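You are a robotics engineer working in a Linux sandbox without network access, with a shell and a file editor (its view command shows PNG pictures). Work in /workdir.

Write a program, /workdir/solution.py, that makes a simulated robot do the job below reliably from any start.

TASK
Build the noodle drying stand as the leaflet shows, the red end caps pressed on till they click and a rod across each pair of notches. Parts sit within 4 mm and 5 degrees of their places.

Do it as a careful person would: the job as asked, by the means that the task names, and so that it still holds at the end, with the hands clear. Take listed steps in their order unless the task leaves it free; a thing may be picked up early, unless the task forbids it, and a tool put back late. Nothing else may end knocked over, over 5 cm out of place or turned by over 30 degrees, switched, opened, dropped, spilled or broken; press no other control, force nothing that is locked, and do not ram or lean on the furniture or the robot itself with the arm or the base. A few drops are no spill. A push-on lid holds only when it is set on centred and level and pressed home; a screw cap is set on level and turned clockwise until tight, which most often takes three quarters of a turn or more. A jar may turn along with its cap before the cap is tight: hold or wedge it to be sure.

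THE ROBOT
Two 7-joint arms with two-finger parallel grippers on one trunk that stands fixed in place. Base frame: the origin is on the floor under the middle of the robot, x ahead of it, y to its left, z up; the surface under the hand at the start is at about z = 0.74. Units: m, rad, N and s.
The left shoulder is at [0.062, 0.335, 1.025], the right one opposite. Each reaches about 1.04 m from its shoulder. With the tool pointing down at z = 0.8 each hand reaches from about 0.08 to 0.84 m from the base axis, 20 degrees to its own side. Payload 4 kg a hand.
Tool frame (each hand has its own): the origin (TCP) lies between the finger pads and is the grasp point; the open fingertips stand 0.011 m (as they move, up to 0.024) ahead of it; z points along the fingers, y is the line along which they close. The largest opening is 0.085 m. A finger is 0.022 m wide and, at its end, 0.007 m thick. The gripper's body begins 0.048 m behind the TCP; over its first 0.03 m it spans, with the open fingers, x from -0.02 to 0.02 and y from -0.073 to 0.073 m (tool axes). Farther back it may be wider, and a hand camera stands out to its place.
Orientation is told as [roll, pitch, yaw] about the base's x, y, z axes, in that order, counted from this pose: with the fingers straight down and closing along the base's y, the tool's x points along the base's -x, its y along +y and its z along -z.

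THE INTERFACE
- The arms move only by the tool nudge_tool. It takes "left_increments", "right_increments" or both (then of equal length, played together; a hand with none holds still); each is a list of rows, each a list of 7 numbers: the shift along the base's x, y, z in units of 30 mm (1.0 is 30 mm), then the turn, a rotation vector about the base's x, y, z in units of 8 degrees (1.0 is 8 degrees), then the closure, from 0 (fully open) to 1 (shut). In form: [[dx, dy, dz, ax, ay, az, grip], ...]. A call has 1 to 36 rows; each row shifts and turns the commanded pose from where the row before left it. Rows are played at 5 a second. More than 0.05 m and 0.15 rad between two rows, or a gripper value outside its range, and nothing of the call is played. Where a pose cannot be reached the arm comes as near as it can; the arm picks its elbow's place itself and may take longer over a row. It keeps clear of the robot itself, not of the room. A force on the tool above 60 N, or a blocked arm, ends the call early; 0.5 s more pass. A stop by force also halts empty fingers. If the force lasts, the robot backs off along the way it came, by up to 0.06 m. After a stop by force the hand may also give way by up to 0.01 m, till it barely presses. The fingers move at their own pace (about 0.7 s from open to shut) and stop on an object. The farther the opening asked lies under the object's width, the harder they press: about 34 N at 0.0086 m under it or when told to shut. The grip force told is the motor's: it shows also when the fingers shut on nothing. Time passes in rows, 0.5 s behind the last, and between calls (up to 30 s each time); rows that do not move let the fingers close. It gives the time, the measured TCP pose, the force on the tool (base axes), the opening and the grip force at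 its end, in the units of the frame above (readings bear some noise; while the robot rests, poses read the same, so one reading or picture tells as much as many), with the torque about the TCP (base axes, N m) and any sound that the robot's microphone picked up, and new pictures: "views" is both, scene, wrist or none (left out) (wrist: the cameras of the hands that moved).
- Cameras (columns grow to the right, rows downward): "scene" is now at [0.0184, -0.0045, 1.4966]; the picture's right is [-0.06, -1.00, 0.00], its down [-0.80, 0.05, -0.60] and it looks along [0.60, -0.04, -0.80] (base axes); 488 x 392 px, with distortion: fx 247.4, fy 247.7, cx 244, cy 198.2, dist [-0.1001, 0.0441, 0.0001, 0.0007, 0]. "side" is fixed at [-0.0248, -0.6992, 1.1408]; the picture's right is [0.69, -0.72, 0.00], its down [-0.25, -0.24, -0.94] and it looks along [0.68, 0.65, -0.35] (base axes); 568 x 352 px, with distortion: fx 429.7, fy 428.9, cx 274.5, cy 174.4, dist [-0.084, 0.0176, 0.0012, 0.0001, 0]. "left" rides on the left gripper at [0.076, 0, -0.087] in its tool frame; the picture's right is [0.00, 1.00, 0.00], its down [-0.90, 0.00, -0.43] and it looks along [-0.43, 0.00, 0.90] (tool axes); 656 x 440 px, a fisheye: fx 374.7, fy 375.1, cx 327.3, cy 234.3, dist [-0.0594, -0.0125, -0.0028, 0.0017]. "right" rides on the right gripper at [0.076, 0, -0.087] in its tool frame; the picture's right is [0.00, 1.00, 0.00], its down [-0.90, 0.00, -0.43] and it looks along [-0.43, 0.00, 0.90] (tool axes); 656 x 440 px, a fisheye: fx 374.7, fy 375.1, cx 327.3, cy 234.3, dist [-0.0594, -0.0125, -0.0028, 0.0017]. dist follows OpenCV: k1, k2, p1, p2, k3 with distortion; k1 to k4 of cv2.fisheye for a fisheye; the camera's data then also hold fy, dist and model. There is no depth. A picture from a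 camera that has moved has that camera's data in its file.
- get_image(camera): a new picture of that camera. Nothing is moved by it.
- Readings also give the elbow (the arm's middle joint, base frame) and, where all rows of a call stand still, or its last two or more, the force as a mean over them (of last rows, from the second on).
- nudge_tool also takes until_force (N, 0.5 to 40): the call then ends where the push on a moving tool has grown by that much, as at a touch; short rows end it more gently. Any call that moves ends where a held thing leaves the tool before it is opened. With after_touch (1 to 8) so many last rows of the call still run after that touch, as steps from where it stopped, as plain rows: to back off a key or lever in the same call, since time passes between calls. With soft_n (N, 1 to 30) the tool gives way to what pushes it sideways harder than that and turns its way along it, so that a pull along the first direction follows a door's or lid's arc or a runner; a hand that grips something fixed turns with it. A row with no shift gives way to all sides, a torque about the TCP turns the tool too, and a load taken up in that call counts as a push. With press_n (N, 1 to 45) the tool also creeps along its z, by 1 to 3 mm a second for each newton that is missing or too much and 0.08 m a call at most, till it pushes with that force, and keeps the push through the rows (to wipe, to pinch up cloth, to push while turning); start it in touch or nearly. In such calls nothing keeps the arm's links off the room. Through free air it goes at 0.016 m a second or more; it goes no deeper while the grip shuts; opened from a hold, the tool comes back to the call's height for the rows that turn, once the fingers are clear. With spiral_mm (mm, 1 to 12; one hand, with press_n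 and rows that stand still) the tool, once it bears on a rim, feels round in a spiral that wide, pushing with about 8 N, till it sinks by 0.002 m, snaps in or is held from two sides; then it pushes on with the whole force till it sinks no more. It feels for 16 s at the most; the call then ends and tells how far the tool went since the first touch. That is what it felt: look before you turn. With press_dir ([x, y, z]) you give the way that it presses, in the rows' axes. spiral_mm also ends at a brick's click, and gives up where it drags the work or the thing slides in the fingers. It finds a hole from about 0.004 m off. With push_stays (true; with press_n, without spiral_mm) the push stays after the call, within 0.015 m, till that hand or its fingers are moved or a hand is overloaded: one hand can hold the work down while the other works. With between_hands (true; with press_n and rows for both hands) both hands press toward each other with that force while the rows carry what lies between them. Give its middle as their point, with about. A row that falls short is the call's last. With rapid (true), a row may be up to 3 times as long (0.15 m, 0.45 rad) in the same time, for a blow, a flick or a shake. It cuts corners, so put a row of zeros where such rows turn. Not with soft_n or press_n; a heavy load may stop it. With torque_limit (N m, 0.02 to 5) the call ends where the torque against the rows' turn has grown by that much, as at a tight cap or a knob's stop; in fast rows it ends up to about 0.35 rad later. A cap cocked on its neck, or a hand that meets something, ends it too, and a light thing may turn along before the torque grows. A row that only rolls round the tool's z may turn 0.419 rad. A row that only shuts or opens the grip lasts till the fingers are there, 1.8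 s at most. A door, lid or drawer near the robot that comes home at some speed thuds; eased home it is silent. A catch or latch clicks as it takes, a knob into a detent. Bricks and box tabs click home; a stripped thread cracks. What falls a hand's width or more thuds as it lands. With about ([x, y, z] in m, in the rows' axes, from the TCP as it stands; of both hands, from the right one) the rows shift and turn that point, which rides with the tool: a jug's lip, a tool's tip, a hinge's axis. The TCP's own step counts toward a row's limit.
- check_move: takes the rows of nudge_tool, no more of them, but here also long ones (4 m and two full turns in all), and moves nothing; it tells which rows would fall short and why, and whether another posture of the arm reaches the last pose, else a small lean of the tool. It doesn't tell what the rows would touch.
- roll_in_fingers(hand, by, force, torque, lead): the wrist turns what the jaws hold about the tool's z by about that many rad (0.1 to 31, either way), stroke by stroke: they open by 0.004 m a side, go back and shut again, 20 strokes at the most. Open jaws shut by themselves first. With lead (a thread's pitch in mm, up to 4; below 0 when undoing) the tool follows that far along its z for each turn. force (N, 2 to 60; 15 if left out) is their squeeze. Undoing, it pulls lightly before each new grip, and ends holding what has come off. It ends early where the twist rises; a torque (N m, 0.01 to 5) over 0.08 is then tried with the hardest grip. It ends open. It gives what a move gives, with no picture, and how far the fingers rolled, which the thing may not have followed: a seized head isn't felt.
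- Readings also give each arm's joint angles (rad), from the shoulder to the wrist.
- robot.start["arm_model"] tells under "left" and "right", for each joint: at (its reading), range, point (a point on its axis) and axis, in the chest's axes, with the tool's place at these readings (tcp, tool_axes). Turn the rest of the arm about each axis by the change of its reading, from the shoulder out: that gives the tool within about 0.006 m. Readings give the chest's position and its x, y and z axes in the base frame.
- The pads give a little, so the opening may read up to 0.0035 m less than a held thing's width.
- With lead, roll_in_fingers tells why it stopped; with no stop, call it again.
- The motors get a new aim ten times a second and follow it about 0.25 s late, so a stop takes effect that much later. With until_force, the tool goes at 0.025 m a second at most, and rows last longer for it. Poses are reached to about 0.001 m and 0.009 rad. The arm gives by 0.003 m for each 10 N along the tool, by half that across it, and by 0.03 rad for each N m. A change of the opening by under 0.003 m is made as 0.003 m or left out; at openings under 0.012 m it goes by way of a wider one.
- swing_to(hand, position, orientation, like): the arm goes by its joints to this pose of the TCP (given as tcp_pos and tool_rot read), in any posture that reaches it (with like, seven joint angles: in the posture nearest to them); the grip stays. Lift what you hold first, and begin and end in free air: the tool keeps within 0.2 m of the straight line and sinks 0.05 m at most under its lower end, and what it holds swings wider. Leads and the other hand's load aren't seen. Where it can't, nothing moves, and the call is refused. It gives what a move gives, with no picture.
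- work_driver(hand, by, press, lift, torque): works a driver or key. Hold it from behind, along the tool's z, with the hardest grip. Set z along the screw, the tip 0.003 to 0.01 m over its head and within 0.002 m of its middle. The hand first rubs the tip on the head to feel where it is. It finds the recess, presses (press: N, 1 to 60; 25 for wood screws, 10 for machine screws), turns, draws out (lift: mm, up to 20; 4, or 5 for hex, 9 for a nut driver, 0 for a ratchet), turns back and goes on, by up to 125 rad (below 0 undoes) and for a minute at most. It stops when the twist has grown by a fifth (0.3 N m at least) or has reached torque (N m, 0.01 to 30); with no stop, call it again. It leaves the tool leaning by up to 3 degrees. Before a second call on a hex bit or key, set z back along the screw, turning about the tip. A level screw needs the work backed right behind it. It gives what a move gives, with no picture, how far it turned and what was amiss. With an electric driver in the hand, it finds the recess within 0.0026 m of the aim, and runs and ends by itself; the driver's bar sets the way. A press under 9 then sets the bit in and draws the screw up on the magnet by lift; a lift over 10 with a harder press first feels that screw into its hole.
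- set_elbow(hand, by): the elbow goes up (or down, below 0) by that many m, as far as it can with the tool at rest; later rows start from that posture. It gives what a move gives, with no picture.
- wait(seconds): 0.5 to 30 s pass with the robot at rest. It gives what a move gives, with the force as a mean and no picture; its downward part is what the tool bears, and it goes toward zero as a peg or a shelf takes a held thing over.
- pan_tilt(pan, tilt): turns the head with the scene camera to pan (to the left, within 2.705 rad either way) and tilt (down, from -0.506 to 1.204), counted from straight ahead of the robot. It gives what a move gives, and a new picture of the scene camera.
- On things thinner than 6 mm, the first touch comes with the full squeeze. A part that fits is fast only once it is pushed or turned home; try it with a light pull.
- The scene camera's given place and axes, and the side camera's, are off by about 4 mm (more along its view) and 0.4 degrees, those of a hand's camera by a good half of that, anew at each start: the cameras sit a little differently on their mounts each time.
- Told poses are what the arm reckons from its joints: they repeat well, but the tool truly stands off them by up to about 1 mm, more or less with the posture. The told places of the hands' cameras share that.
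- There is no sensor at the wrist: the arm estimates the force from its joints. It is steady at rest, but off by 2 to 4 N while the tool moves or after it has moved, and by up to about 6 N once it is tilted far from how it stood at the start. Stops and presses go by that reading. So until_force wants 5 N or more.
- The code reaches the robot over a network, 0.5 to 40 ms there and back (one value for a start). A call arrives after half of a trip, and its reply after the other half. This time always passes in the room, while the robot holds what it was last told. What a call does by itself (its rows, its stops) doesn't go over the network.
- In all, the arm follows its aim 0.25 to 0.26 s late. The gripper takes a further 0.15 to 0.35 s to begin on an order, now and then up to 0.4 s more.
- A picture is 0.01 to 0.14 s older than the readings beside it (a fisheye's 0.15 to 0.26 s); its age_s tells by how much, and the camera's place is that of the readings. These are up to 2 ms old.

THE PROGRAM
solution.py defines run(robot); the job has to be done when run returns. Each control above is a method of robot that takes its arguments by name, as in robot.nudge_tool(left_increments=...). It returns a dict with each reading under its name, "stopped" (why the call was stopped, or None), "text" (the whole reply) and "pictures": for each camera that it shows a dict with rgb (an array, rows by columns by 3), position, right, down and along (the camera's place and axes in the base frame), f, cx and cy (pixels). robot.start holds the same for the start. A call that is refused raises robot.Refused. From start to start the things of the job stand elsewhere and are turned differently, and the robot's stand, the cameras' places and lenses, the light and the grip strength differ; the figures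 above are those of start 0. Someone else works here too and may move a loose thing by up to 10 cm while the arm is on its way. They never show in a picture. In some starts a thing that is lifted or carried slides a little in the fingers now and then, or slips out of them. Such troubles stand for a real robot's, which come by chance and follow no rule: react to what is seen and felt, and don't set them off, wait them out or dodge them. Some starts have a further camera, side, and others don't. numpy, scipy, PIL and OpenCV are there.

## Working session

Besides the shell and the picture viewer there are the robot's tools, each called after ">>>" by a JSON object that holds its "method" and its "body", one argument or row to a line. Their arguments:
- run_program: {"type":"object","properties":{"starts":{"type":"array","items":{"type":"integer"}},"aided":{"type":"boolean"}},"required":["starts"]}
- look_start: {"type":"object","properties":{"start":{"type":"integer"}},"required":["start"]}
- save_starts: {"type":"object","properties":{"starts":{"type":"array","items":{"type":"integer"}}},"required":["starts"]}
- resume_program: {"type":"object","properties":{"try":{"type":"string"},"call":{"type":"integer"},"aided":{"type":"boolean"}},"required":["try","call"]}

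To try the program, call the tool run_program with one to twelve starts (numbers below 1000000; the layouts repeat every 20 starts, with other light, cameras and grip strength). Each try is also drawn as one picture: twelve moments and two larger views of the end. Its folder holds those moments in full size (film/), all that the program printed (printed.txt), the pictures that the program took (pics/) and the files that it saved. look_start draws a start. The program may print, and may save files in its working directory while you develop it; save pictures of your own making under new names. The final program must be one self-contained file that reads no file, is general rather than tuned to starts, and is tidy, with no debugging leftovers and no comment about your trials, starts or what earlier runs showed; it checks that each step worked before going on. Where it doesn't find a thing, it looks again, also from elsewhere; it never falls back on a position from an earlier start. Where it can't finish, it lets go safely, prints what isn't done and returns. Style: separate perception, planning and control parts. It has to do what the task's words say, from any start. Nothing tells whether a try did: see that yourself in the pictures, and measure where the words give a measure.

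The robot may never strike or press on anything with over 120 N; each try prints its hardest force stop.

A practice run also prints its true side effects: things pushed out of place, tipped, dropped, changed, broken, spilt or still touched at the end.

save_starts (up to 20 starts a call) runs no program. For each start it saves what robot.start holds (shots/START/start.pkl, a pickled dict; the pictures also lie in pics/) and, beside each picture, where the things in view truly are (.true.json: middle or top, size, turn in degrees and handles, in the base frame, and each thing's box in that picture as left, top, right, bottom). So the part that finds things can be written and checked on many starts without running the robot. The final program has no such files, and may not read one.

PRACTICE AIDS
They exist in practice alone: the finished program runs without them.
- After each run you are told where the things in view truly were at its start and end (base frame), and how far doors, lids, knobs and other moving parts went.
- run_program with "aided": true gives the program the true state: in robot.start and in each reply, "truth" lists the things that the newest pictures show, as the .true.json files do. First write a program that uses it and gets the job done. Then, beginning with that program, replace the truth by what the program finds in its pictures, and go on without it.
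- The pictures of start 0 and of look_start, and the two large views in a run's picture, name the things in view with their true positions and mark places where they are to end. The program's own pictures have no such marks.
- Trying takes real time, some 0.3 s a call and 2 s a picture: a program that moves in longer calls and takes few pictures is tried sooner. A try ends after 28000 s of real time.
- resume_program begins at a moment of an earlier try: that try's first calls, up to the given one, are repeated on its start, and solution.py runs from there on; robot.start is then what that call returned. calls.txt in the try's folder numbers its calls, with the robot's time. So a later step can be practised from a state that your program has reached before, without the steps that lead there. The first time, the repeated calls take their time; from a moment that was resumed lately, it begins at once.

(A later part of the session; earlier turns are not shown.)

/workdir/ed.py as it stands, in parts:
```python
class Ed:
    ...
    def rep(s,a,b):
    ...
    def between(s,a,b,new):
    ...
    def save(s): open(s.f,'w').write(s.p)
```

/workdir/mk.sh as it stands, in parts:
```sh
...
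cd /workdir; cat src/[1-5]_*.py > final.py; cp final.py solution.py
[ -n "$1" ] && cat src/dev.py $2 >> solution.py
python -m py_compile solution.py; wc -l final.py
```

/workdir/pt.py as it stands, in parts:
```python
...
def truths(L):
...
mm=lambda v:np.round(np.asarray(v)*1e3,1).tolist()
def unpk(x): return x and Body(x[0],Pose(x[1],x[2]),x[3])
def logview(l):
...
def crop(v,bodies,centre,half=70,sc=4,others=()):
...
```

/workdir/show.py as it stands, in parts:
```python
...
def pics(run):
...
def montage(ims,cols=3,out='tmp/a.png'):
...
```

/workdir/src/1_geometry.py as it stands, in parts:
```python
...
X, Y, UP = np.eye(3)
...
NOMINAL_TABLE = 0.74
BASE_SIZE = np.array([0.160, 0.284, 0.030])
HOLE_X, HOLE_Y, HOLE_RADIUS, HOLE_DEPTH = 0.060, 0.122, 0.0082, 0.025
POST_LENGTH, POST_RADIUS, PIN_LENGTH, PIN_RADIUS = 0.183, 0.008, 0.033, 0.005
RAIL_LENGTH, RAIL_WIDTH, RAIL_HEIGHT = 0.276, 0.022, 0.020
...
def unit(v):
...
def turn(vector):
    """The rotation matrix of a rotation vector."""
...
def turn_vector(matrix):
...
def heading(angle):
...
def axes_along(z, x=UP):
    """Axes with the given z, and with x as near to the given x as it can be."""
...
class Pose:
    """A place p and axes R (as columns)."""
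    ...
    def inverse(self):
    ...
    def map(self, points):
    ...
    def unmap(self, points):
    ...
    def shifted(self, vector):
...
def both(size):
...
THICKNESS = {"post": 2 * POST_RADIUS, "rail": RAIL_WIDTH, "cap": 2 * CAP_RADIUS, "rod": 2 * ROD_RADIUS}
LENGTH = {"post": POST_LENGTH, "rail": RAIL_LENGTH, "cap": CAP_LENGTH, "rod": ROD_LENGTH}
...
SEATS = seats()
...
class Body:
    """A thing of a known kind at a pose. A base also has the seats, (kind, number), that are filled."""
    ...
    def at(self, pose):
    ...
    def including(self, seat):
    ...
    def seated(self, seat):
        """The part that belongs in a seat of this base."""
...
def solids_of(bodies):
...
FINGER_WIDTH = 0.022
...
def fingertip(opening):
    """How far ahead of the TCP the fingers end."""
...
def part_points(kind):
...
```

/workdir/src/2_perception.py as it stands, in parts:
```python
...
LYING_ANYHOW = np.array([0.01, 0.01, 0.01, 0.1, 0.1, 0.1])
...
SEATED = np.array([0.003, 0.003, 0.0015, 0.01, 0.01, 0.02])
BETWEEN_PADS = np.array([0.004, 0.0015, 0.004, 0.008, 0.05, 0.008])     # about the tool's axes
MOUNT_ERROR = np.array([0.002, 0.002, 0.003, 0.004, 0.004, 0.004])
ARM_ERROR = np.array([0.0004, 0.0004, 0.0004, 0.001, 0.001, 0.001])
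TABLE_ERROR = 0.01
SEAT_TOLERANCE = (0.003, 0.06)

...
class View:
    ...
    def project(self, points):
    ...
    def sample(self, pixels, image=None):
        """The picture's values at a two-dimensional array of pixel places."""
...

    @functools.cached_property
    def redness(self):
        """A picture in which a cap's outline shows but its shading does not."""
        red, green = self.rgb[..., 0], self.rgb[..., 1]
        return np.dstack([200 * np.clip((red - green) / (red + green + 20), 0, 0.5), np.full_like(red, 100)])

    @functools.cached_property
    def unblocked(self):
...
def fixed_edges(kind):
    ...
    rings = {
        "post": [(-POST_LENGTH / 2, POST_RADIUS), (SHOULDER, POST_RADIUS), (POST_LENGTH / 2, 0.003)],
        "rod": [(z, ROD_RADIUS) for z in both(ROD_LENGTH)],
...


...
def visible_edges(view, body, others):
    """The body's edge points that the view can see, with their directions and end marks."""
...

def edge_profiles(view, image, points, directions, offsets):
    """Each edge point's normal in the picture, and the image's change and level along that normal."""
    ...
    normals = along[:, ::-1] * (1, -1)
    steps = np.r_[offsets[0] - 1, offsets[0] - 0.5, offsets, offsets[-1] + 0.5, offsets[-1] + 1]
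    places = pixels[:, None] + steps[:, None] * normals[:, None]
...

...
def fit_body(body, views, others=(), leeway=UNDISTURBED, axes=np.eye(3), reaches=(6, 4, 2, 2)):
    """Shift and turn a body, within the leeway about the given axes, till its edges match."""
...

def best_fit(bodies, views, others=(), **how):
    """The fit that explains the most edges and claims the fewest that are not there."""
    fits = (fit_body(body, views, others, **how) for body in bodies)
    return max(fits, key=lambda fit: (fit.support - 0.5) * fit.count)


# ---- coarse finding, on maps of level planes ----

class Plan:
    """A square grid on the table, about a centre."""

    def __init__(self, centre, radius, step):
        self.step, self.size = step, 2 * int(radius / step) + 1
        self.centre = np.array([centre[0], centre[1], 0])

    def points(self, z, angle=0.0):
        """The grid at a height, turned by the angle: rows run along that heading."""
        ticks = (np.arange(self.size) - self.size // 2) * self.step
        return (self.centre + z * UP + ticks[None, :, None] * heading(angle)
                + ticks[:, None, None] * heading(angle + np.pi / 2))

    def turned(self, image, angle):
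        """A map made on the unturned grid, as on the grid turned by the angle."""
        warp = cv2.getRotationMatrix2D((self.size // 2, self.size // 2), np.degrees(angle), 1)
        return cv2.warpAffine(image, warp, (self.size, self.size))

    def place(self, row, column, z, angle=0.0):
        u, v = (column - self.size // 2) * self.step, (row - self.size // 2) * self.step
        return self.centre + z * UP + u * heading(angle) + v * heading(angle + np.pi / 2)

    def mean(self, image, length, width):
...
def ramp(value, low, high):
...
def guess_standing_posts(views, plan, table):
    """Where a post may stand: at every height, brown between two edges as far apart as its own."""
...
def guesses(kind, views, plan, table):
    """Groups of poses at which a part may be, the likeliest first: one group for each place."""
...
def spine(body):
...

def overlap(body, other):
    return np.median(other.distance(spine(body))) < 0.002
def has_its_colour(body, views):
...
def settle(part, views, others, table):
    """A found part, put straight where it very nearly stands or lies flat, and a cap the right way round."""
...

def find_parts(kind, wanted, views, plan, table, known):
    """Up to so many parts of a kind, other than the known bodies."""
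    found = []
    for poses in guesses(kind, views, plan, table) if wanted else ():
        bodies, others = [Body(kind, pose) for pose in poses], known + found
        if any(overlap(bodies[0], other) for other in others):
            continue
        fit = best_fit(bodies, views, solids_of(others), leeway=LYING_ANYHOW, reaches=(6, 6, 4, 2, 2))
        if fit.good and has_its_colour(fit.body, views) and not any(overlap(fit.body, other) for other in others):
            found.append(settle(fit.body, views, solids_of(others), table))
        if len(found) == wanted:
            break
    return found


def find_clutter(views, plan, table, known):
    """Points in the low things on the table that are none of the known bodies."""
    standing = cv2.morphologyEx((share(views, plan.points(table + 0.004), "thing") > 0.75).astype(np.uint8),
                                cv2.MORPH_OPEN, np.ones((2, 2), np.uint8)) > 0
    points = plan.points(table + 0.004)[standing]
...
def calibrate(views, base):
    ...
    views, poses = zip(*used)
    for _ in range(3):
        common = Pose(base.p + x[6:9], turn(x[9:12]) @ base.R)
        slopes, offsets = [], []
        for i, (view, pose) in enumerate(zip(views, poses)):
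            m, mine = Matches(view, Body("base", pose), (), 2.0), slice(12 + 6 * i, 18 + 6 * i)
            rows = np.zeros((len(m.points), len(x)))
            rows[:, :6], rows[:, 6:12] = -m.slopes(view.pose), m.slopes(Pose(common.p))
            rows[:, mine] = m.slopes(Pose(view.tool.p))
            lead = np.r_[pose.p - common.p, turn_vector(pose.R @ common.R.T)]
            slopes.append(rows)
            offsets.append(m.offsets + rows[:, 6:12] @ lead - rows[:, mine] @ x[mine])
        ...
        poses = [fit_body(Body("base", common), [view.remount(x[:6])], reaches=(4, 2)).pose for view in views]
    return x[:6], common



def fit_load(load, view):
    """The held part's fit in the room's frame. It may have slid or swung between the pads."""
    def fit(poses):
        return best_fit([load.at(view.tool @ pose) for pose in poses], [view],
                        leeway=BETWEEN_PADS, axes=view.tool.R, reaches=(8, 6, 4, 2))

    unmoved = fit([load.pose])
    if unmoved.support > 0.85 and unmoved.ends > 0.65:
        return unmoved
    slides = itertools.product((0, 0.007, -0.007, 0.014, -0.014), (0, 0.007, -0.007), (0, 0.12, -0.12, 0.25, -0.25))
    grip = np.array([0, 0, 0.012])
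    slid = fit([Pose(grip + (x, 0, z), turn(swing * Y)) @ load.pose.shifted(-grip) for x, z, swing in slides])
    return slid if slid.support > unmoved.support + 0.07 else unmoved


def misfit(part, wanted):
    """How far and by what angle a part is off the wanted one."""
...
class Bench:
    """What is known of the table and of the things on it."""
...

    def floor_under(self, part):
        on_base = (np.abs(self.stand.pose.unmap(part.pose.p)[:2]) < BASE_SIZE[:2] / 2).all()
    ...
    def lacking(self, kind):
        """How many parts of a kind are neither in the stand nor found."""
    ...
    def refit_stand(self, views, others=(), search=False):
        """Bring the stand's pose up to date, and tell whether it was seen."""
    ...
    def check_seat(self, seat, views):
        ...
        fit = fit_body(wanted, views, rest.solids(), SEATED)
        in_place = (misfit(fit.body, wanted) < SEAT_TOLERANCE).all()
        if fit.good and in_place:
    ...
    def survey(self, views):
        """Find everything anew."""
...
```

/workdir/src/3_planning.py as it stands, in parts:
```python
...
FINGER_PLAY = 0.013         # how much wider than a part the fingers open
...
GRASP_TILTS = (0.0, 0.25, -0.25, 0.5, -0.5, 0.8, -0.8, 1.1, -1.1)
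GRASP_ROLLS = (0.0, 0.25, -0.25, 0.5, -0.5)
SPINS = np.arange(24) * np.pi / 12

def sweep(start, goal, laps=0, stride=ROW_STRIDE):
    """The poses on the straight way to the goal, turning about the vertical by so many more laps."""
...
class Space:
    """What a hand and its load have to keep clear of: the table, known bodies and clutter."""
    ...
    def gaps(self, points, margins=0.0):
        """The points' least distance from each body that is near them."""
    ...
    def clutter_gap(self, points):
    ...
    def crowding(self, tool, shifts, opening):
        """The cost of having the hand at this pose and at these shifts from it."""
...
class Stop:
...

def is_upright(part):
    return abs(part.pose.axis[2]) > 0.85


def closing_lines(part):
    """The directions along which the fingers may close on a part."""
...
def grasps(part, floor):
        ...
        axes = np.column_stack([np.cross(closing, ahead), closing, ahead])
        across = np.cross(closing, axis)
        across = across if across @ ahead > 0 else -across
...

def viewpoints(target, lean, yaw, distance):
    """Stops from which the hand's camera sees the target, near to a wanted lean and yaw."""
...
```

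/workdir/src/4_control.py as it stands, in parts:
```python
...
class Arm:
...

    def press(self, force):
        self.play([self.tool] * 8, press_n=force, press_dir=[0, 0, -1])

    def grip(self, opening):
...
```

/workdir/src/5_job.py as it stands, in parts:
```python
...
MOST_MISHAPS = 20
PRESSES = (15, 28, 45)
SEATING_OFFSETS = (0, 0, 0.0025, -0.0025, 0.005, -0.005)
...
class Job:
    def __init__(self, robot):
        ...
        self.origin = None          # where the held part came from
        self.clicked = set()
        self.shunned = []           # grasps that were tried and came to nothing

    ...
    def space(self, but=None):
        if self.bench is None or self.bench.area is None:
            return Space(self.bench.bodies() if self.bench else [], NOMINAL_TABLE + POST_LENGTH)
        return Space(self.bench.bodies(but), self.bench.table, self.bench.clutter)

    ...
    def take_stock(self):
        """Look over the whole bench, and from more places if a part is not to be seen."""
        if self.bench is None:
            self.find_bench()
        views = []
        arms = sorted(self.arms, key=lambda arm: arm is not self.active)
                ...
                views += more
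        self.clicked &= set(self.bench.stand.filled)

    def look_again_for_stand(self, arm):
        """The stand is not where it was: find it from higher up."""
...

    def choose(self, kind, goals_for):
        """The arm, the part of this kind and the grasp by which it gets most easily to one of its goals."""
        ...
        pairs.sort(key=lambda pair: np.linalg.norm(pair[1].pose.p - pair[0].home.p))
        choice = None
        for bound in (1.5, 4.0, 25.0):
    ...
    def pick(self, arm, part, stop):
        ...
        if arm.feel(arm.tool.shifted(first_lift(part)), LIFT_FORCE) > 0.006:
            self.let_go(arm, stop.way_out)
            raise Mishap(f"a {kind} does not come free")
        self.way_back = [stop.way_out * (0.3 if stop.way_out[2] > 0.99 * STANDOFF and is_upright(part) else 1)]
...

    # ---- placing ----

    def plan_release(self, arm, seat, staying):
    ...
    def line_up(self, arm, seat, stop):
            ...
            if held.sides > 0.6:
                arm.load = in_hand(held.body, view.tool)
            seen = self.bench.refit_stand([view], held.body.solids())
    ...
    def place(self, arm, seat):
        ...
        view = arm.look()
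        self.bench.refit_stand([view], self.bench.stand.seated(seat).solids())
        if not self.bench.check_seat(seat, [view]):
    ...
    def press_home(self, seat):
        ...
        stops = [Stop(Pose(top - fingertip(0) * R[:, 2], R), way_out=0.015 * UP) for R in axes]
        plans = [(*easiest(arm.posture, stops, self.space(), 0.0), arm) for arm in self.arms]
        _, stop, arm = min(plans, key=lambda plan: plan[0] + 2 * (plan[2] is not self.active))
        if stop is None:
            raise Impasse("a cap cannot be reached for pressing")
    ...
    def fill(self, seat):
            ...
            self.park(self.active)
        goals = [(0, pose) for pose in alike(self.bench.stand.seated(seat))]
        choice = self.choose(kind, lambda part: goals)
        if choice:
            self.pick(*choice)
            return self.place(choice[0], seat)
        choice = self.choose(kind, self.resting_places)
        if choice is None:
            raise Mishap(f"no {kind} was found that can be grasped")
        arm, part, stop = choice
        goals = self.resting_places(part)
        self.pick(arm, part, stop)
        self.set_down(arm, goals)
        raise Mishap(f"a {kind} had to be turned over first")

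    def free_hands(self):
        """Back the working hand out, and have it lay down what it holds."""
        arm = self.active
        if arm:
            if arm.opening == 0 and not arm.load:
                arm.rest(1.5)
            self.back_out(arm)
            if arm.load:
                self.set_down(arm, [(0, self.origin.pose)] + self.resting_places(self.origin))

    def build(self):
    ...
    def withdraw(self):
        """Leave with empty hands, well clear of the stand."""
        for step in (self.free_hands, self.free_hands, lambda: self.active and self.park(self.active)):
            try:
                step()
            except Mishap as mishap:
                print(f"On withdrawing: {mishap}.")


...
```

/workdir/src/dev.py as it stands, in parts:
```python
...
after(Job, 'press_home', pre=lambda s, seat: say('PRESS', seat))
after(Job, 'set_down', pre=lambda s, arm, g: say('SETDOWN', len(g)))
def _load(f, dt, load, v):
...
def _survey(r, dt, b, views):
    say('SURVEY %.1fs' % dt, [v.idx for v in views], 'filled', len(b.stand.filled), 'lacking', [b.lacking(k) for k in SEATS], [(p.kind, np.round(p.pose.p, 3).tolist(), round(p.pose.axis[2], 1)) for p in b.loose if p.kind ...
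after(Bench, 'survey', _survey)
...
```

View /workdir/tmp/a.png

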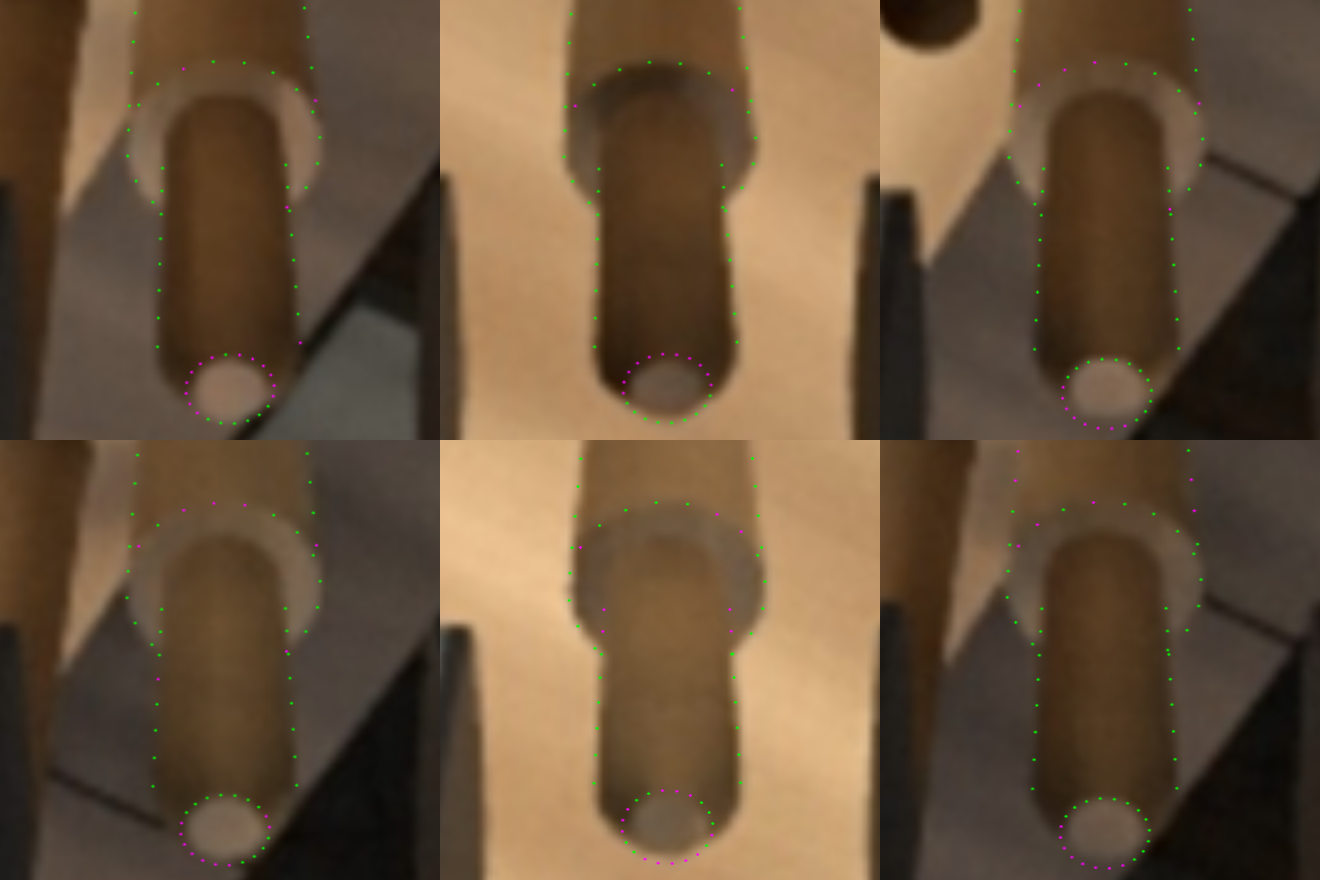

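```bash
cd /workdir && python - <<'E'
from ed import Ed
Ed('src/1_geometry.py').rep("POST_LENGTH, POST_RADIUS, PIN_LENGTH, PIN_RADIUS = 0.183, 0.008, 0.033, 0.005","POST_LENGTH, POST_RADIUS = 0.183, 0.008\nPIN_LENGTH, PIN_RADIUS, PIN_TIP_RADIUS = 0.033, 0.005, 0.0025").save()
e=Ed('src/2_perception.py')
e.rep("(POST_LENGTH / 2, 0.003)]","(POST_LENGTH / 2, PIN_TIP_RADIUS)]")
e.rep('''BETWEEN_PADS = np.array([0.004, 0.0015, 0.004, 0.008, 0.05, 0.008])     # about the tool's axes
''','''AS_GRASPED = np.array([0.002, 0.0015, 0.0002, 0.004, 0.008, 0.004])     # about the tool's axes
SLID = np.array([0.004, 0.0015, 0.004, 0.004, 0.05, 0.004])
''')
e.rep("SEAT_TOLERANCE = (0.003, 0.06)",'''SEAT_TOLERANCE = {"post": (0.004, 0.06), "rail": (0.004, 0.04), "cap": (0.005, 0.1), "rod": (0.003, 0.06)}''')
e.rep("< SEAT_TOLERANCE).all()","< SEAT_TOLERANCE[seat[0]]).all()")
e.between("def best_fit(","# ---- coarse finding",'''def best_fit(bodies, views, others=(), **how):
    """The fit that explains the most edges and claims the fewest that are not there. The first is favoured."""
    fits = [fit_body(body, views, others, **how) for body in bodies]
    return max(fits, key=lambda fit: (fit.support - 0.5 + 0.03 * (fit is fits[0])) * fit.count)


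def scan(body, views, others):
    """A long body, moved to where its edges are strongest: each end across and up, then all of it along."""
    def pairs(reach):
        return np.array(list(itertools.product(np.linspace(-reach, reach, 13), repeat=2)))

    across = unit(np.cross(body.pose.axis, UP))
    slides = np.repeat(np.linspace(-0.04, 0.04, 41)[:, None], 2, axis=1)
    length = LENGTH[body.kind]
    for way, shifts in ((across, pairs(0.012)), (body.pose.axis, slides), (UP, pairs(0.015)), (across, pairs(0.006))):
        score = -50 * np.abs(shifts).sum(1)
        for view in views:
            points, directions, _ = visible_edges(view, body, others)
            if len(points):
                along = body.pose.unmap(points)[:, 2] / length
                places = points + (shifts @ [0.5 - along, 0.5 + along])[..., None] * way
                slopes = view.sample(view.project(places), view.gradient) * edge_normals(view, points, directions)
                score += ramp(np.abs(slopes.sum(-1)), 0.01, 0.06).sum(1)
        tail, head = shifts[score.argmax()]
        body = body.at(Pose(body.pose.p + (tail + head) / 2 * way,
                            axes_along(length * body.pose.axis + (head - tail) * way, body.pose.R[:, 0])))
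    return body


''')
e.rep('''    @functools.cached_property
    def unblocked''','''    @functools.cached_property
    def gradient(self):
        """The relative change of the brightness per pixel, to the right and downward."""
        return np.dstack(np.gradient(np.log(cv2.GaussianBlur(self.rgb.mean(-1), (0, 0), 0.8) + 20))[::-1])

    @functools.cached_property
    def unblocked''')
e.between("def edge_profiles(","    steps = np.r_[offsets[0]",'''def edge_normals(view, points, directions):
    return unit(view.project(points + 0.001 * directions) - view.project(points))[:, ::-1] * (1, -1)


def edge_profiles(view, image, points, directions, offsets):
    """Each edge point's normal in the picture, and the image's change and level along that normal."""
    pixels, normals = view.project(points), edge_normals(view, points, directions)
    along = normals[:, ::-1] * (1, -1)
''')
e.between("def find_parts(","def find_clutter(",'''def find_parts(kind, wanted, views, plan, table, known):
    """Up to so many parts of a kind, other than the known bodies."""
    found = []
    for poses in guesses(kind, views, plan, table) if wanted else ():
        bodies, others = [Body(kind, pose) for pose in poses], known + found
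        if any(overlap(bodies[0], other) for other in others):
            continue
        solids = solids_of(others)
        if kind != "cap" and not is_upright(bodies[0]):
            bodies += [scan(body, views, solids) for body in bodies]
        fit = best_fit(bodies, views, solids, leeway=LYING_ANYHOW, reaches=(6, 4, 2, 2))
        if fit.good and has_its_colour(fit.body, views) and not any(overlap(fit.body, other) for other in others):
            found.append(settle(fit.body, views, solids, table))
        if len(found) == wanted:
            break
    return found


''')
e.rep("def overlap(",'''def is_upright(part):
    return abs(part.pose.axis[2]) > 0.85


def overlap(''')
e.between("    return x[:6], common\n","def misfit(",'''    return x[:6], common


def fit_load(load, view):
    """The held part's fit in the room's frame. It may have slid or swung between the pads."""
    def fit(poses, leeway):
        return best_fit([load.at(view.tool @ pose) for pose in poses], [view],
                        leeway=leeway, axes=view.tool.R, reaches=(8, 6, 4, 2))

    unmoved = fit([load.pose], AS_GRASPED)
    steps, grip = (0, 0.007, -0.007, 0.014, -0.014), 0.012 * UP
    slid = fit([Pose(grip + (x, 0, z), turn(swing * Y)) @ load.pose.shifted(-grip)
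                for x, z, swing in itertools.product(steps, steps, (0, 0.12, -0.12, 0.25, -0.25))], SLID)
    return slid if slid.support > unmoved.support + 0.08 else unmoved


''')
e.rep('''    def floor_under(self, part):''','''    def is_in_the_way(self, part):
        """Whether a loose part lies on the base or right beside it."""
        return (np.abs(self.stand.pose.unmap(spine(part))[:, :2]) < BASE_SIZE[:2] / 2 + 0.01).all(1).any()

    def floor_under(self, part):''')
e.save()

e=Ed('src/3_planning.py')
e.rep('''def is_upright(part):
    return abs(part.pose.axis[2]) > 0.85


''','')
e.rep('''def viewpoints(''','''def fingertips(opening):
    """The corners of the fingertips in the tool's frame."""
    return np.array([(x, s * y, fingertip(opening)) for x in both(FINGER_WIDTH) for s in (1, -1)
                     for y in (opening / 2, opening / 2 + 0.007)])


def straddles(part):
    """Stops at which the fingertips, nearly shut, bear on top of a part."""
    tips = fingertips(STRADDLE[part.kind])
    stops = []
    for closing, tilt in itertools.product(round_closing_lines(part), GRASP_TILTS):
        axes = grasp_axes(closing, tilt)
        for place in (0, 0.2, -0.2, 0.35, -0.35) if not is_upright(part) else (0,):
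            top = part.pose.p + place * LENGTH[part.kind] * part.pose.axis
            top = top + 0.45 * THICKNESS[part.kind] * (UP if part.kind == "rail" else along_pads(closing))
            offsets = tips @ axes.T
            lowest = offsets[offsets @ along_pads(closing) < (offsets @ along_pads(closing)).min() + 0.002]
            stops.append(Stop(Pose(top - lowest.mean(0), axes), 5 * abs(place), 0.04 * along_pads(closing)))
    return stops


def way_to_room(part, space, area):
    """The level shift that gives a hemmed-in part the most room, or None."""
    points = part.pose.map(part_points(part.kind))
    best, most = None, 0.0
    for spin, distance in itertools.product(SPINS, (0.03, 0.05, 0.08)):
        shift = distance * heading(spin)
        swept = np.vstack([points + t * shift for t in np.linspace(0.1, 1, 10)])
        if space.gaps(swept).min() > -0.0015 and (area.find_simplex(points[:, :2] + shift[:2]) >= 0).mean() > 0.6:
            room = min(space.gaps(points + shift).min(), space.clutter_gap(points + shift), 0.03) - 0.05 * distance
            best, most = (shift, room) if room > most else (best, most)
    return best


def viewpoints(''')
e.between("def closing_lines(part):","        across = np.cross(closing, axis)",'''def round_closing_lines(part):
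    axis = part.pose.axis
    if is_upright(part):
        return [unit(np.cross(axis, heading(spin))) for spin in SPINS[::2]]
    return [turn(roll * axis) @ unit(np.cross(axis, s * UP)) for s in (1, -1) for roll in GRASP_ROLLS]


def closing_lines(part):
    """The directions along which the fingers may close on a part."""
    if part.kind == "rail":
        return [s * line for line in part.pose.R.T[:2] if abs(line[2]) < 0.75 for s in (1, -1)]
    return round_closing_lines(part)


def grasp_axes(closing, tilt):
    """The tool's axes with the fingers as steep as they can be on that line, then tilted about it."""
    ahead = turn(tilt * closing) @ -along_pads(closing)
    return np.column_stack([np.cross(closing, ahead), closing, ahead])


def fingertips(opening, reach):
    """The corners of the fingertips in the tool's frame."""
    return np.array([(x, s * y, reach) for x in both(FINGER_WIDTH) for s in (1, -1)
                     for y in (opening / 2, opening / 2 + 0.007)])


def grasps(part, floor):
    """Every grasp of a part that keeps the fingertips over the floor and has enough of it between the pads."""
    kind, axis = part.kind, part.pose.axis
    tip = fingertip(THICKNESS[kind])
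    tips = fingertips(THICKNESS[kind] + FINGER_PLAY, tip)
    for closing, tilt in itertools.product(closing_lines(part), GRASP_TILTS):
        axes, up = grasp_axes(closing, tilt), along_pads(closing)
        ahead = axes[:, 2]
''')
e.between('''def fingertips(opening):''',"def straddles","")
e.rep("tips = fingertips(STRADDLE[part.kind])","tips = fingertips(STRADDLE[part.kind], fingertip(0))")
e.rep("SPINS = np","""STRADDLE = {"post": 0.008, "rail": 0.0, "cap": 0.011, "rod": 0.006}      # openings for dragging a part
SPINS = np""")
e.save()

e=Ed('src/4_control.py')
e.rep('''    def press(self, force):
        self.play([self.tool] * 8, press_n=force, press_dir=[0, 0, -1])
''','''    def press(self, force, shift=np.zeros(3)):
        """Push down with a force, and meanwhile slide by the shift."""
        way = sweep(self.tool, self.tool.shifted(shift), stride=FEELING_STRIDE)
        self.play([self.tool] * 7 + way, press_n=force, press_dir=[0, 0, -1])
''').save()

e=Ed('src/5_job.py')
e.rep('''        if self.bench is None or self.bench.area is None:
            return Space(self.bench.bodies() if self.bench else [], NOMINAL_TABLE + POST_LENGTH)
''','''        if self.keep_high:
            return Space(self.bench.bodies() if self.bench else [], NOMINAL_TABLE + POST_LENGTH)
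''')
e.rep('''        self.clicked = set()
''','''        self.keep_high = True       # while it is not known what stands where
        self.clicked = set()
''')
e.rep('''        if self.bench is None:
            self.find_bench()
''','''        self.keep_high = True
        if self.bench is None:
            self.find_bench()
''')
e.rep('''        self.clicked &= set(self.bench.stand.filled)
''','''        self.clicked &= set(self.bench.stand.filled)
        self.keep_high = False
''')
e.between("    def choose(","        choice = None",'''    def choose(self, parts, goals_for):
        """The arm, the part and the grasp by which one of the parts gets most easily to one of its goals."""
        pairs = list(itertools.product(self.arms, parts))
        pairs.sort(key=lambda pair: np.linalg.norm(pair[1].pose.p - pair[0].home.p))
''')
e.rep('''    # ---- placing ----
''','''    def plan_touch(self, stops, space, opening):
        """The arm and the stop with which one of the stops is reached most easily."""
        plans = [(*easiest(arm.posture, stops, space, opening), arm) for arm in self.arms]
        _, stop, arm = min(plans, key=lambda plan: plan[0] + 2 * (plan[2] is not self.active))
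        return arm, stop

    def drag(self, part):
        """Slide a part under the fingertips to where there is room to grasp it. Tells whether it was tried."""
        space, opening = self.space(part), STRADDLE[part.kind]
        shift = way_to_room(part, space, self.bench.area)
        if shift is None:
            return False
        stops = [stop for stop in straddles(part) if space.crowding(stop.tool, [shift / 2, shift], opening) < np.inf]
        arm, stop = self.plan_touch(stops, space, opening)
        if stop is None:
            return False
        arm.grip(opening)
        self.travel(arm, stop.entry)
        arm.go(stop.tool.shifted(0.2 * stop.way_out))
        self.way_back = [stop.way_out]
        arm.feel(stop.tool.shifted(-0.1 * stop.way_out))
        arm.press(DRAG_FORCE, shift)
        self.back_out(arm)
        return True

    # ---- placing ----
''')
e.rep('''        plans = [(*easiest(arm.posture, stops, self.space(), 0.0), arm) for arm in self.arms]
        _, stop, arm = min(plans, key=lambda plan: plan[0] + 2 * (plan[2] is not self.active))
''','''        arm, stop = self.plan_touch(stops, self.space(), 0.0)
''')
e.rep("PRESSES = (15, 28, 45)","PRESSES, DRAG_FORCE = (15, 28, 45), 7")
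e.rep("arm.load = in_hand(held.body, view.tool)","arm.load = held.body.at(view.tool.inverse() @ held.pose)")
e.rep('''        self.let_go(arm, stop.way_out)
        if arm.clicked and''','''        self.bench.stand = self.bench.stand.including(seat)
        self.let_go(arm, stop.way_out)
        if arm.clicked and''')
e.rep("self.bench.refit_stand([view], self.bench.stand.seated(seat).solids())","self.bench.refit_stand([view])")
e.between("        goals = [(0, pose) for pose in alike(self.bench.stand.seated(seat))]\n        choice","    def free_hands",'''        goals = [(0, pose) for pose in alike(self.bench.stand.seated(seat))]
        parts = [part for part in self.bench.loose if part.kind == kind]
        for group in (list(filter(self.bench.is_in_the_way, parts)), parts):
            choice = self.choose(group, lambda part: goals)
            if choice:
                self.pick(*choice)
                return self.place(choice[0], seat)
            choice = self.choose(group, self.resting_places)
            if choice:
                arm, part, stop = choice
                places = self.resting_places(part)
                self.pick(arm, part, stop)
                self.set_down(arm, places)
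                raise Mishap(f"a {kind} had to be laid down anew")
            if any(self.drag(part) for part in group):
                raise Mishap(f"a {kind} had to be drawn clear")
        raise Mishap(f"no {kind} was found that can be grasped")

''')
e.rep('''        for step in (self.free_hands, self.free_hands, lambda: self.active and self.park(self.active)):
            try:
                step()
            except Mishap as mishap:
                print(f"On withdrawing: {mishap}.")
''','''        for _ in range(3):
            try:
                self.free_hands()
                self.keep_high = True
                if self.active:
                    self.park(self.active)
                return
            except Mishap as mishap:
                print(f"On withdrawing: {mishap}.")
''')
e.rep('''            if arm.load:
                self.set_down(arm, [(0''','''            if arm.load:
                self.keep_high = False
                self.set_down(arm, [(0''')
e.save()
e=Ed('src/dev.py')
e.rep("after(Job, 'set_down',","after(Job, 'drag', lambda r, dt, *a: say('DRAGGED', r))\nafter(Job, 'set_down',").rep("round(p.pose.axis[2], 1)","round(float(p.pose.axis[2]), 1)").save()
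E
cat > v4.py <<'E'
exec(open('pt.py').read())
for r in sys.argv[1:]:
  L=pics(r); prev=''
  for i,l in enumerate(L):
    if l['tag'].startswith('hover') and prev.startswith('pick'):
        v=logview(l); b=unpk(l['load']); s=''
        for lee in (AS_GRASPED,SLID):
            f=fit_body(b.at(v.tool@b.pose),[v],(),lee,v.tool.R,(8,6,4,2)); p=v.tool.inverse()@f.pose
            s+=' | %.2f %.2f %s %.1f'%(f.sides,f.ends,mm(p.p-b.pose.p),np.degrees(turn_vector(p.R@b.pose.R.T)[1]))
        t=time.time(); f=fit_load(b,v); p=v.tool.inverse()@f.pose
        print(i,l['tag'],s,'=> %.2f'%f.support,mm(p.p-b.pose.p),'%.1fs'%(time.time()-t))
    prev=l['tag']
E
python v4.py runs/013_start8 runs/013_start6
cat > v5.py <<'E'
exec(open('pt.py').read())
import re
def resurvey(r,n=0,show=True):
    L=pics(r); line=[l for l in open(r+'/full.txt') if 'SURVEY' in l][n]; idx=eval(re.search(r'\[[\d, ]+\]',line).group())
    for i in idx:
        src=next(l for l in L if l['cam']==L[i]['cam'] and l['colour'] is not None); L[i]['mount'],L[i]['colour']=src['mount'],src['colour']
    V=[logview(L[i]) for i in idx]; last=L[min(idx[-1]+(n==0),len(L)-1)]; s=unpk(last['bodies'][0]); B=Bench(s.pose); B.stand=s; B.table=last['table']
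    t=time.time(); B.survey(V); T=truths([L[i] for i in idx])
    print(r,n,'%.1fs'%(time.time()-t),'filled',len(B.stand.filled),'lack',[B.lacking(k) for k in SEATS],' '.join('%s:%.1f%s'%(p.kind[:2],min([np.linalg.norm(t.pose.p-p.pose.p) for t in T if t.kind==p.kind]+[9])*1e3,'' if p.kind!='rail' or p.pose.R[2,0]>0.9 else 'FLIP') for p in B.loose))
    return B,V,L
if __name__=='__main__':
    for a in sys.argv[1:]:
        r,n=(a+':0').split(':')[:2]; resurvey(r,int(n))
E
python v5.py runs/013_start6 runs/013_start8 runs/013_start6:3 runs/013_start8:1; python t7.py 2 | tail -3
```

```text
21 hover post0  | 0.89 0.75 [0.4, 0.9, -0.0] 0.1 | 0.88 0.73 [0.7, 0.8, -0.5] 0.0 => 0.84 [0.4, 0.9, -0.0] 0.7s
25 hover post1  | 0.89 0.83 [0.1, 0.6, -0.1] -0.0 | 0.89 0.80 [0.5, 0.6, -0.6] -0.2 => 0.87 [0.1, 0.6, -0.1] 0.6s
28 hover post2  | 0.83 0.82 [-0.0, 0.9, -0.1] 0.0 | 0.75 0.89 [0.9, 0.9, 0.2] 0.9 => 0.83 [-0.0, 0.9, -0.1] 0.6s
32 hover post3  | 0.91 0.83 [-0.4, 0.6, -0.1] -0.0 | 0.89 0.85 [0.1, 0.6, -0.9] -0.3 => 0.88 [-0.4, 0.6, -0.1] 0.6s
35 hover rail0  | 0.86 0.62 [0.8, 0.7, 0.0] 0.0 | 0.93 0.68 [1.1, 0.7, 0.2] 1.2 => 0.76 [0.8, 0.7, 0.0] 0.6s
38 hover rail1  | 0.92 0.64 [-0.5, 0.6, -0.0] -0.1 | 0.92 0.64 [-0.5, 0.6, -0.0] -0.1 => 0.81 [-0.5, 0.6, -0.0] 0.7s
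41 hover cap0  | 0.80 0.94 [0.3, 0.5, -0.0] 0.0 | 0.80 0.94 [0.2, 0.5, 0.1] 0.8 => 0.86 [0.3, 0.5, -0.0] 0.5s
48 hover cap1  | 0.80 0.94 [0.1, 0.5, 0.0] -0.0 | 0.73 0.91 [-0.4, 0.5, 0.8] 0.4 => 0.86 [0.1, 0.5, 0.0] 0.5s
51 hover cap2  | 0.73 0.91 [0.2, 0.7, 0.0] -0.1 | 0.73 0.91 [0.1, 0.7, 0.2] -0.6 => 0.80 [0.2, 0.7, 0.0] 0.5s
58 hover cap3  | 0.80 0.94 [-0.1, 0.6, 0.0] -0.0 | 0.80 0.94 [0.0, 0.6, -0.2] -0.4 => 0.86 [-0.1, 0.6, 0.0] 0.5s
61 hover rod0  | 0.86 0.64 [0.4, 0.2, -0.0] -0.1 | 0.86 0.56 [0.4, 0.2, -0.4] -0.7 => 0.77 [0.4, 0.2, -0.0] 0.5s
64 hover rod1  | 0.80 0.59 [0.2, -0.2, -0.0] 0.1 | 0.80 0.63 [0.2, -0.2, -0.7] 1.0 => 0.80 [7.8, -0.2, -0.1] 0.5s
67 hover rod2  | 0.75 0.57 [-0.0, -0.0, -0.0] 0.0 | 0.67 0.67 [0.1, 0.0, -0.7] 1.2 => 0.68 [-0.0, -0.0, -0.0] 0.5s
72 hover rod3  | 0.85 0.53 [0.2, 0.0, -0.0] 0.0 | 0.79 0.64 [0.2, -0.0, -1.5] -0.6 => 0.72 [0.2, 0.0, -0.0] 0.5s
78 hover rod4  | 0.84 0.53 [0.1, -0.2, -0.0] 0.0 | 0.84 0.58 [0.0, -0.2, -1.1] -0.5 => 0.71 [0.1, -0.2, -0.0] 0.5s
81 hover rod5  | 0.77 0.68 [0.2, -0.0, -0.0] 0.0 | 0.75 0.63 [0.1, -0.0, -0.5] 0.4 => 0.73 [0.2, -0.0, -0.0] 0.5s
35 hover post0  | 0.78 0.85 [0.7, 0.8, -0.0] 0.7 | 0.80 0.87 [0.7, 0.8, 0.2] 0.9 => 0.81 [0.7, 0.8, -0.0] 0.7s
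41 hover post1  | 0.85 0.80 [-0.2, 0.8, -0.0] -0.0 | 0.85 0.80 [0.0, 0.8, -0.3] -0.1 => 0.83 [-0.2, 0.8, -0.0] 0.7s
79 hover post2  | 0.88 0.81 [1.5, 1.0, -0.0] 0.7 | 0.89 0.81 [1.6, 1.0, -0.1] 0.7 => 0.85 [1.5, 1.0, -0.0] 0.6s
82 hover post3  | 0.86 0.78 [-0.5, 0.7, 0.0] -0.1 | 0.86 0.78 [-0.5, 0.7, 0.1] -0.0 => 0.83 [-0.5, 0.7, 0.0] 0.6s
85 hover rail0  | 0.91 0.68 [0.6, 1.4, 0.0] -0.3 | 0.88 0.63 [0.5, 1.4, 0.9] 0.1 => 0.82 [0.6, 1.4, 0.0] 0.6s
runs/013_start6 0 9.0s filled 0 lack [0, 0, 0, 0] ra:1.3 ra:1.6 po:0.7 po:0.8 po:0.6 po:0.9 ca:1.1 ca:1.0 ca:113.3 ca:1.3 ro:1.5 ro:1.5 ro:2.2 ro:1.6 ro:1.7 ro:1.7
runs/013_start8 0 17.1s filled 0 lack [1, 0, 0, 0] ra:0.9 ra:1.2 po:1.0 po:1.1 po:1.1 ca:1.2 ca:0.8 ca:1.0 ca:58.6 ro:1.0 ro:0.9 ro:1.2 ro:1.0 ro:1.1 ro:0.6
runs/013_start6 3 9.1s filled 2 lack [0, 0, 0, 0] ra:1.5 ra:1.3 po:0.6 po:0.6 ca:1.3 ca:1.0 ca:113.4 ca:1.6 ro:1.1 ro:0.6 ro:0.9 ro:1.0 ro:1.0 ro:1.2
runs/013_start8 1 1.4s filled 16 lack [0, 0, 0, 0] 
2 [0, 0, 0, 0] () [-0.8  0.5 -0.6  1.1  0.3  1.6  1.8]Traceback (most recent call last):
  File "/workdir/t7.py", line 21, in <module>
    t=time.time(); goals=[(0,p) for p in alike(J.bench.stand.seated(seat))]; c=J.choose(seat[0],lambda p:goals); dt=time.time()-t
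                                                                               ~~~~~~~~^^^^^^^^^^^^^^^^^^^^^^^^
  File "<string>", line 1645, in choose
  File "<string>", line 1645, in <lambda>
AttributeError: 'str' object has no attribute 'pose'
```

```bash
cd /workdir && cat > v6.py <<'E'
exec(open('v5.py').read().split("if __name__")[0])
B,V,L=resurvey('runs/013_start8',0)
plan=Plan(B.stand.pose.p+0.05*Y,0.55,0.002); found=[]
for poses in guess_standing_posts(V,plan,B.table):
    f=fit_body(Body('post',poses[0]),V,solids_of([B.stand,B.leaflet]+found),leeway=LYING_ANYHOW,reaches=(6,4,2,2))
    print(np.round(poses[0].p,3),'%.2f %.2f n%d'%(f.sides,f.ends,f.count),np.round(f.pose.p,4),np.round(f.pose.axis,2),has_its_colour(f.body,V))
    if f.good: found.append(f.body)
ims=[]
for i in (64,61,72):
    l=L[i]; v=logview(l); b=unpk(l['load']); f=fit_load(b,v); g=fit_body(b.at(v.tool@b.pose),[v],(),AS_GRASPED,v.tool.R)
    ims+=[crop(v,[g.body],g.pose.p,220,1),crop(v,[g.body],g.pose.map(0.09*UP*np.sign(g.pose.axis@v.tool.R[:,0])),55,4)]
montage(ims[::2]+ims[1::2])
E
python v6.py
```

```text
runs/013_start8 0 16.7s filled 0 lack [1, 0, 0, 0] ra:0.9 ra:1.2 po:1.0 po:1.1 po:1.1 ca:1.2 ca:0.8 ca:1.0 ca:58.6 ro:1.0 ro:0.9 ro:1.2 ro:1.0 ro:1.1 ro:0.6
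[ 0.553 -0.437  0.832] 0.88 0.70 n504 [ 0.5523 -0.4368  0.8323] [ 0. -0.  1.] True
[ 0.441 -0.437  0.832] 0.82 0.73 n539 [ 0.4424 -0.437   0.8324] [-0.  0.  1.] True
[ 0.497 -0.437  0.832] 0.89 0.66 n516 [ 0.4972 -0.4367  0.8327] [-0. -0.  1.] True
[ 0.653 -0.199  0.832] 0.41 0.29 n312 [ 0.6522 -0.1988  0.8293] [ 0.01 -0.02  1.  ] False
[ 0.609 -0.437  0.832] 0.66 0.65 n523 [ 0.6075 -0.4366  0.8324] [-0. -0.  1.] True
[ 0.647 -0.157  0.832] 0.38 0.32 n313 [ 0.6477 -0.1583  0.8287] [0.03 0.01 1.  ] False
[ 0.423 -0.189  0.832] 0.24 0.13 n668 [ 0.4228 -0.1881  0.8309] [-0.   -0.02  1.  ] False
[ 0.421 -0.157  0.832] 0.25 0.16 n650 [ 0.421  -0.1581  0.8276] [-0.03  0.    1.  ] True
```

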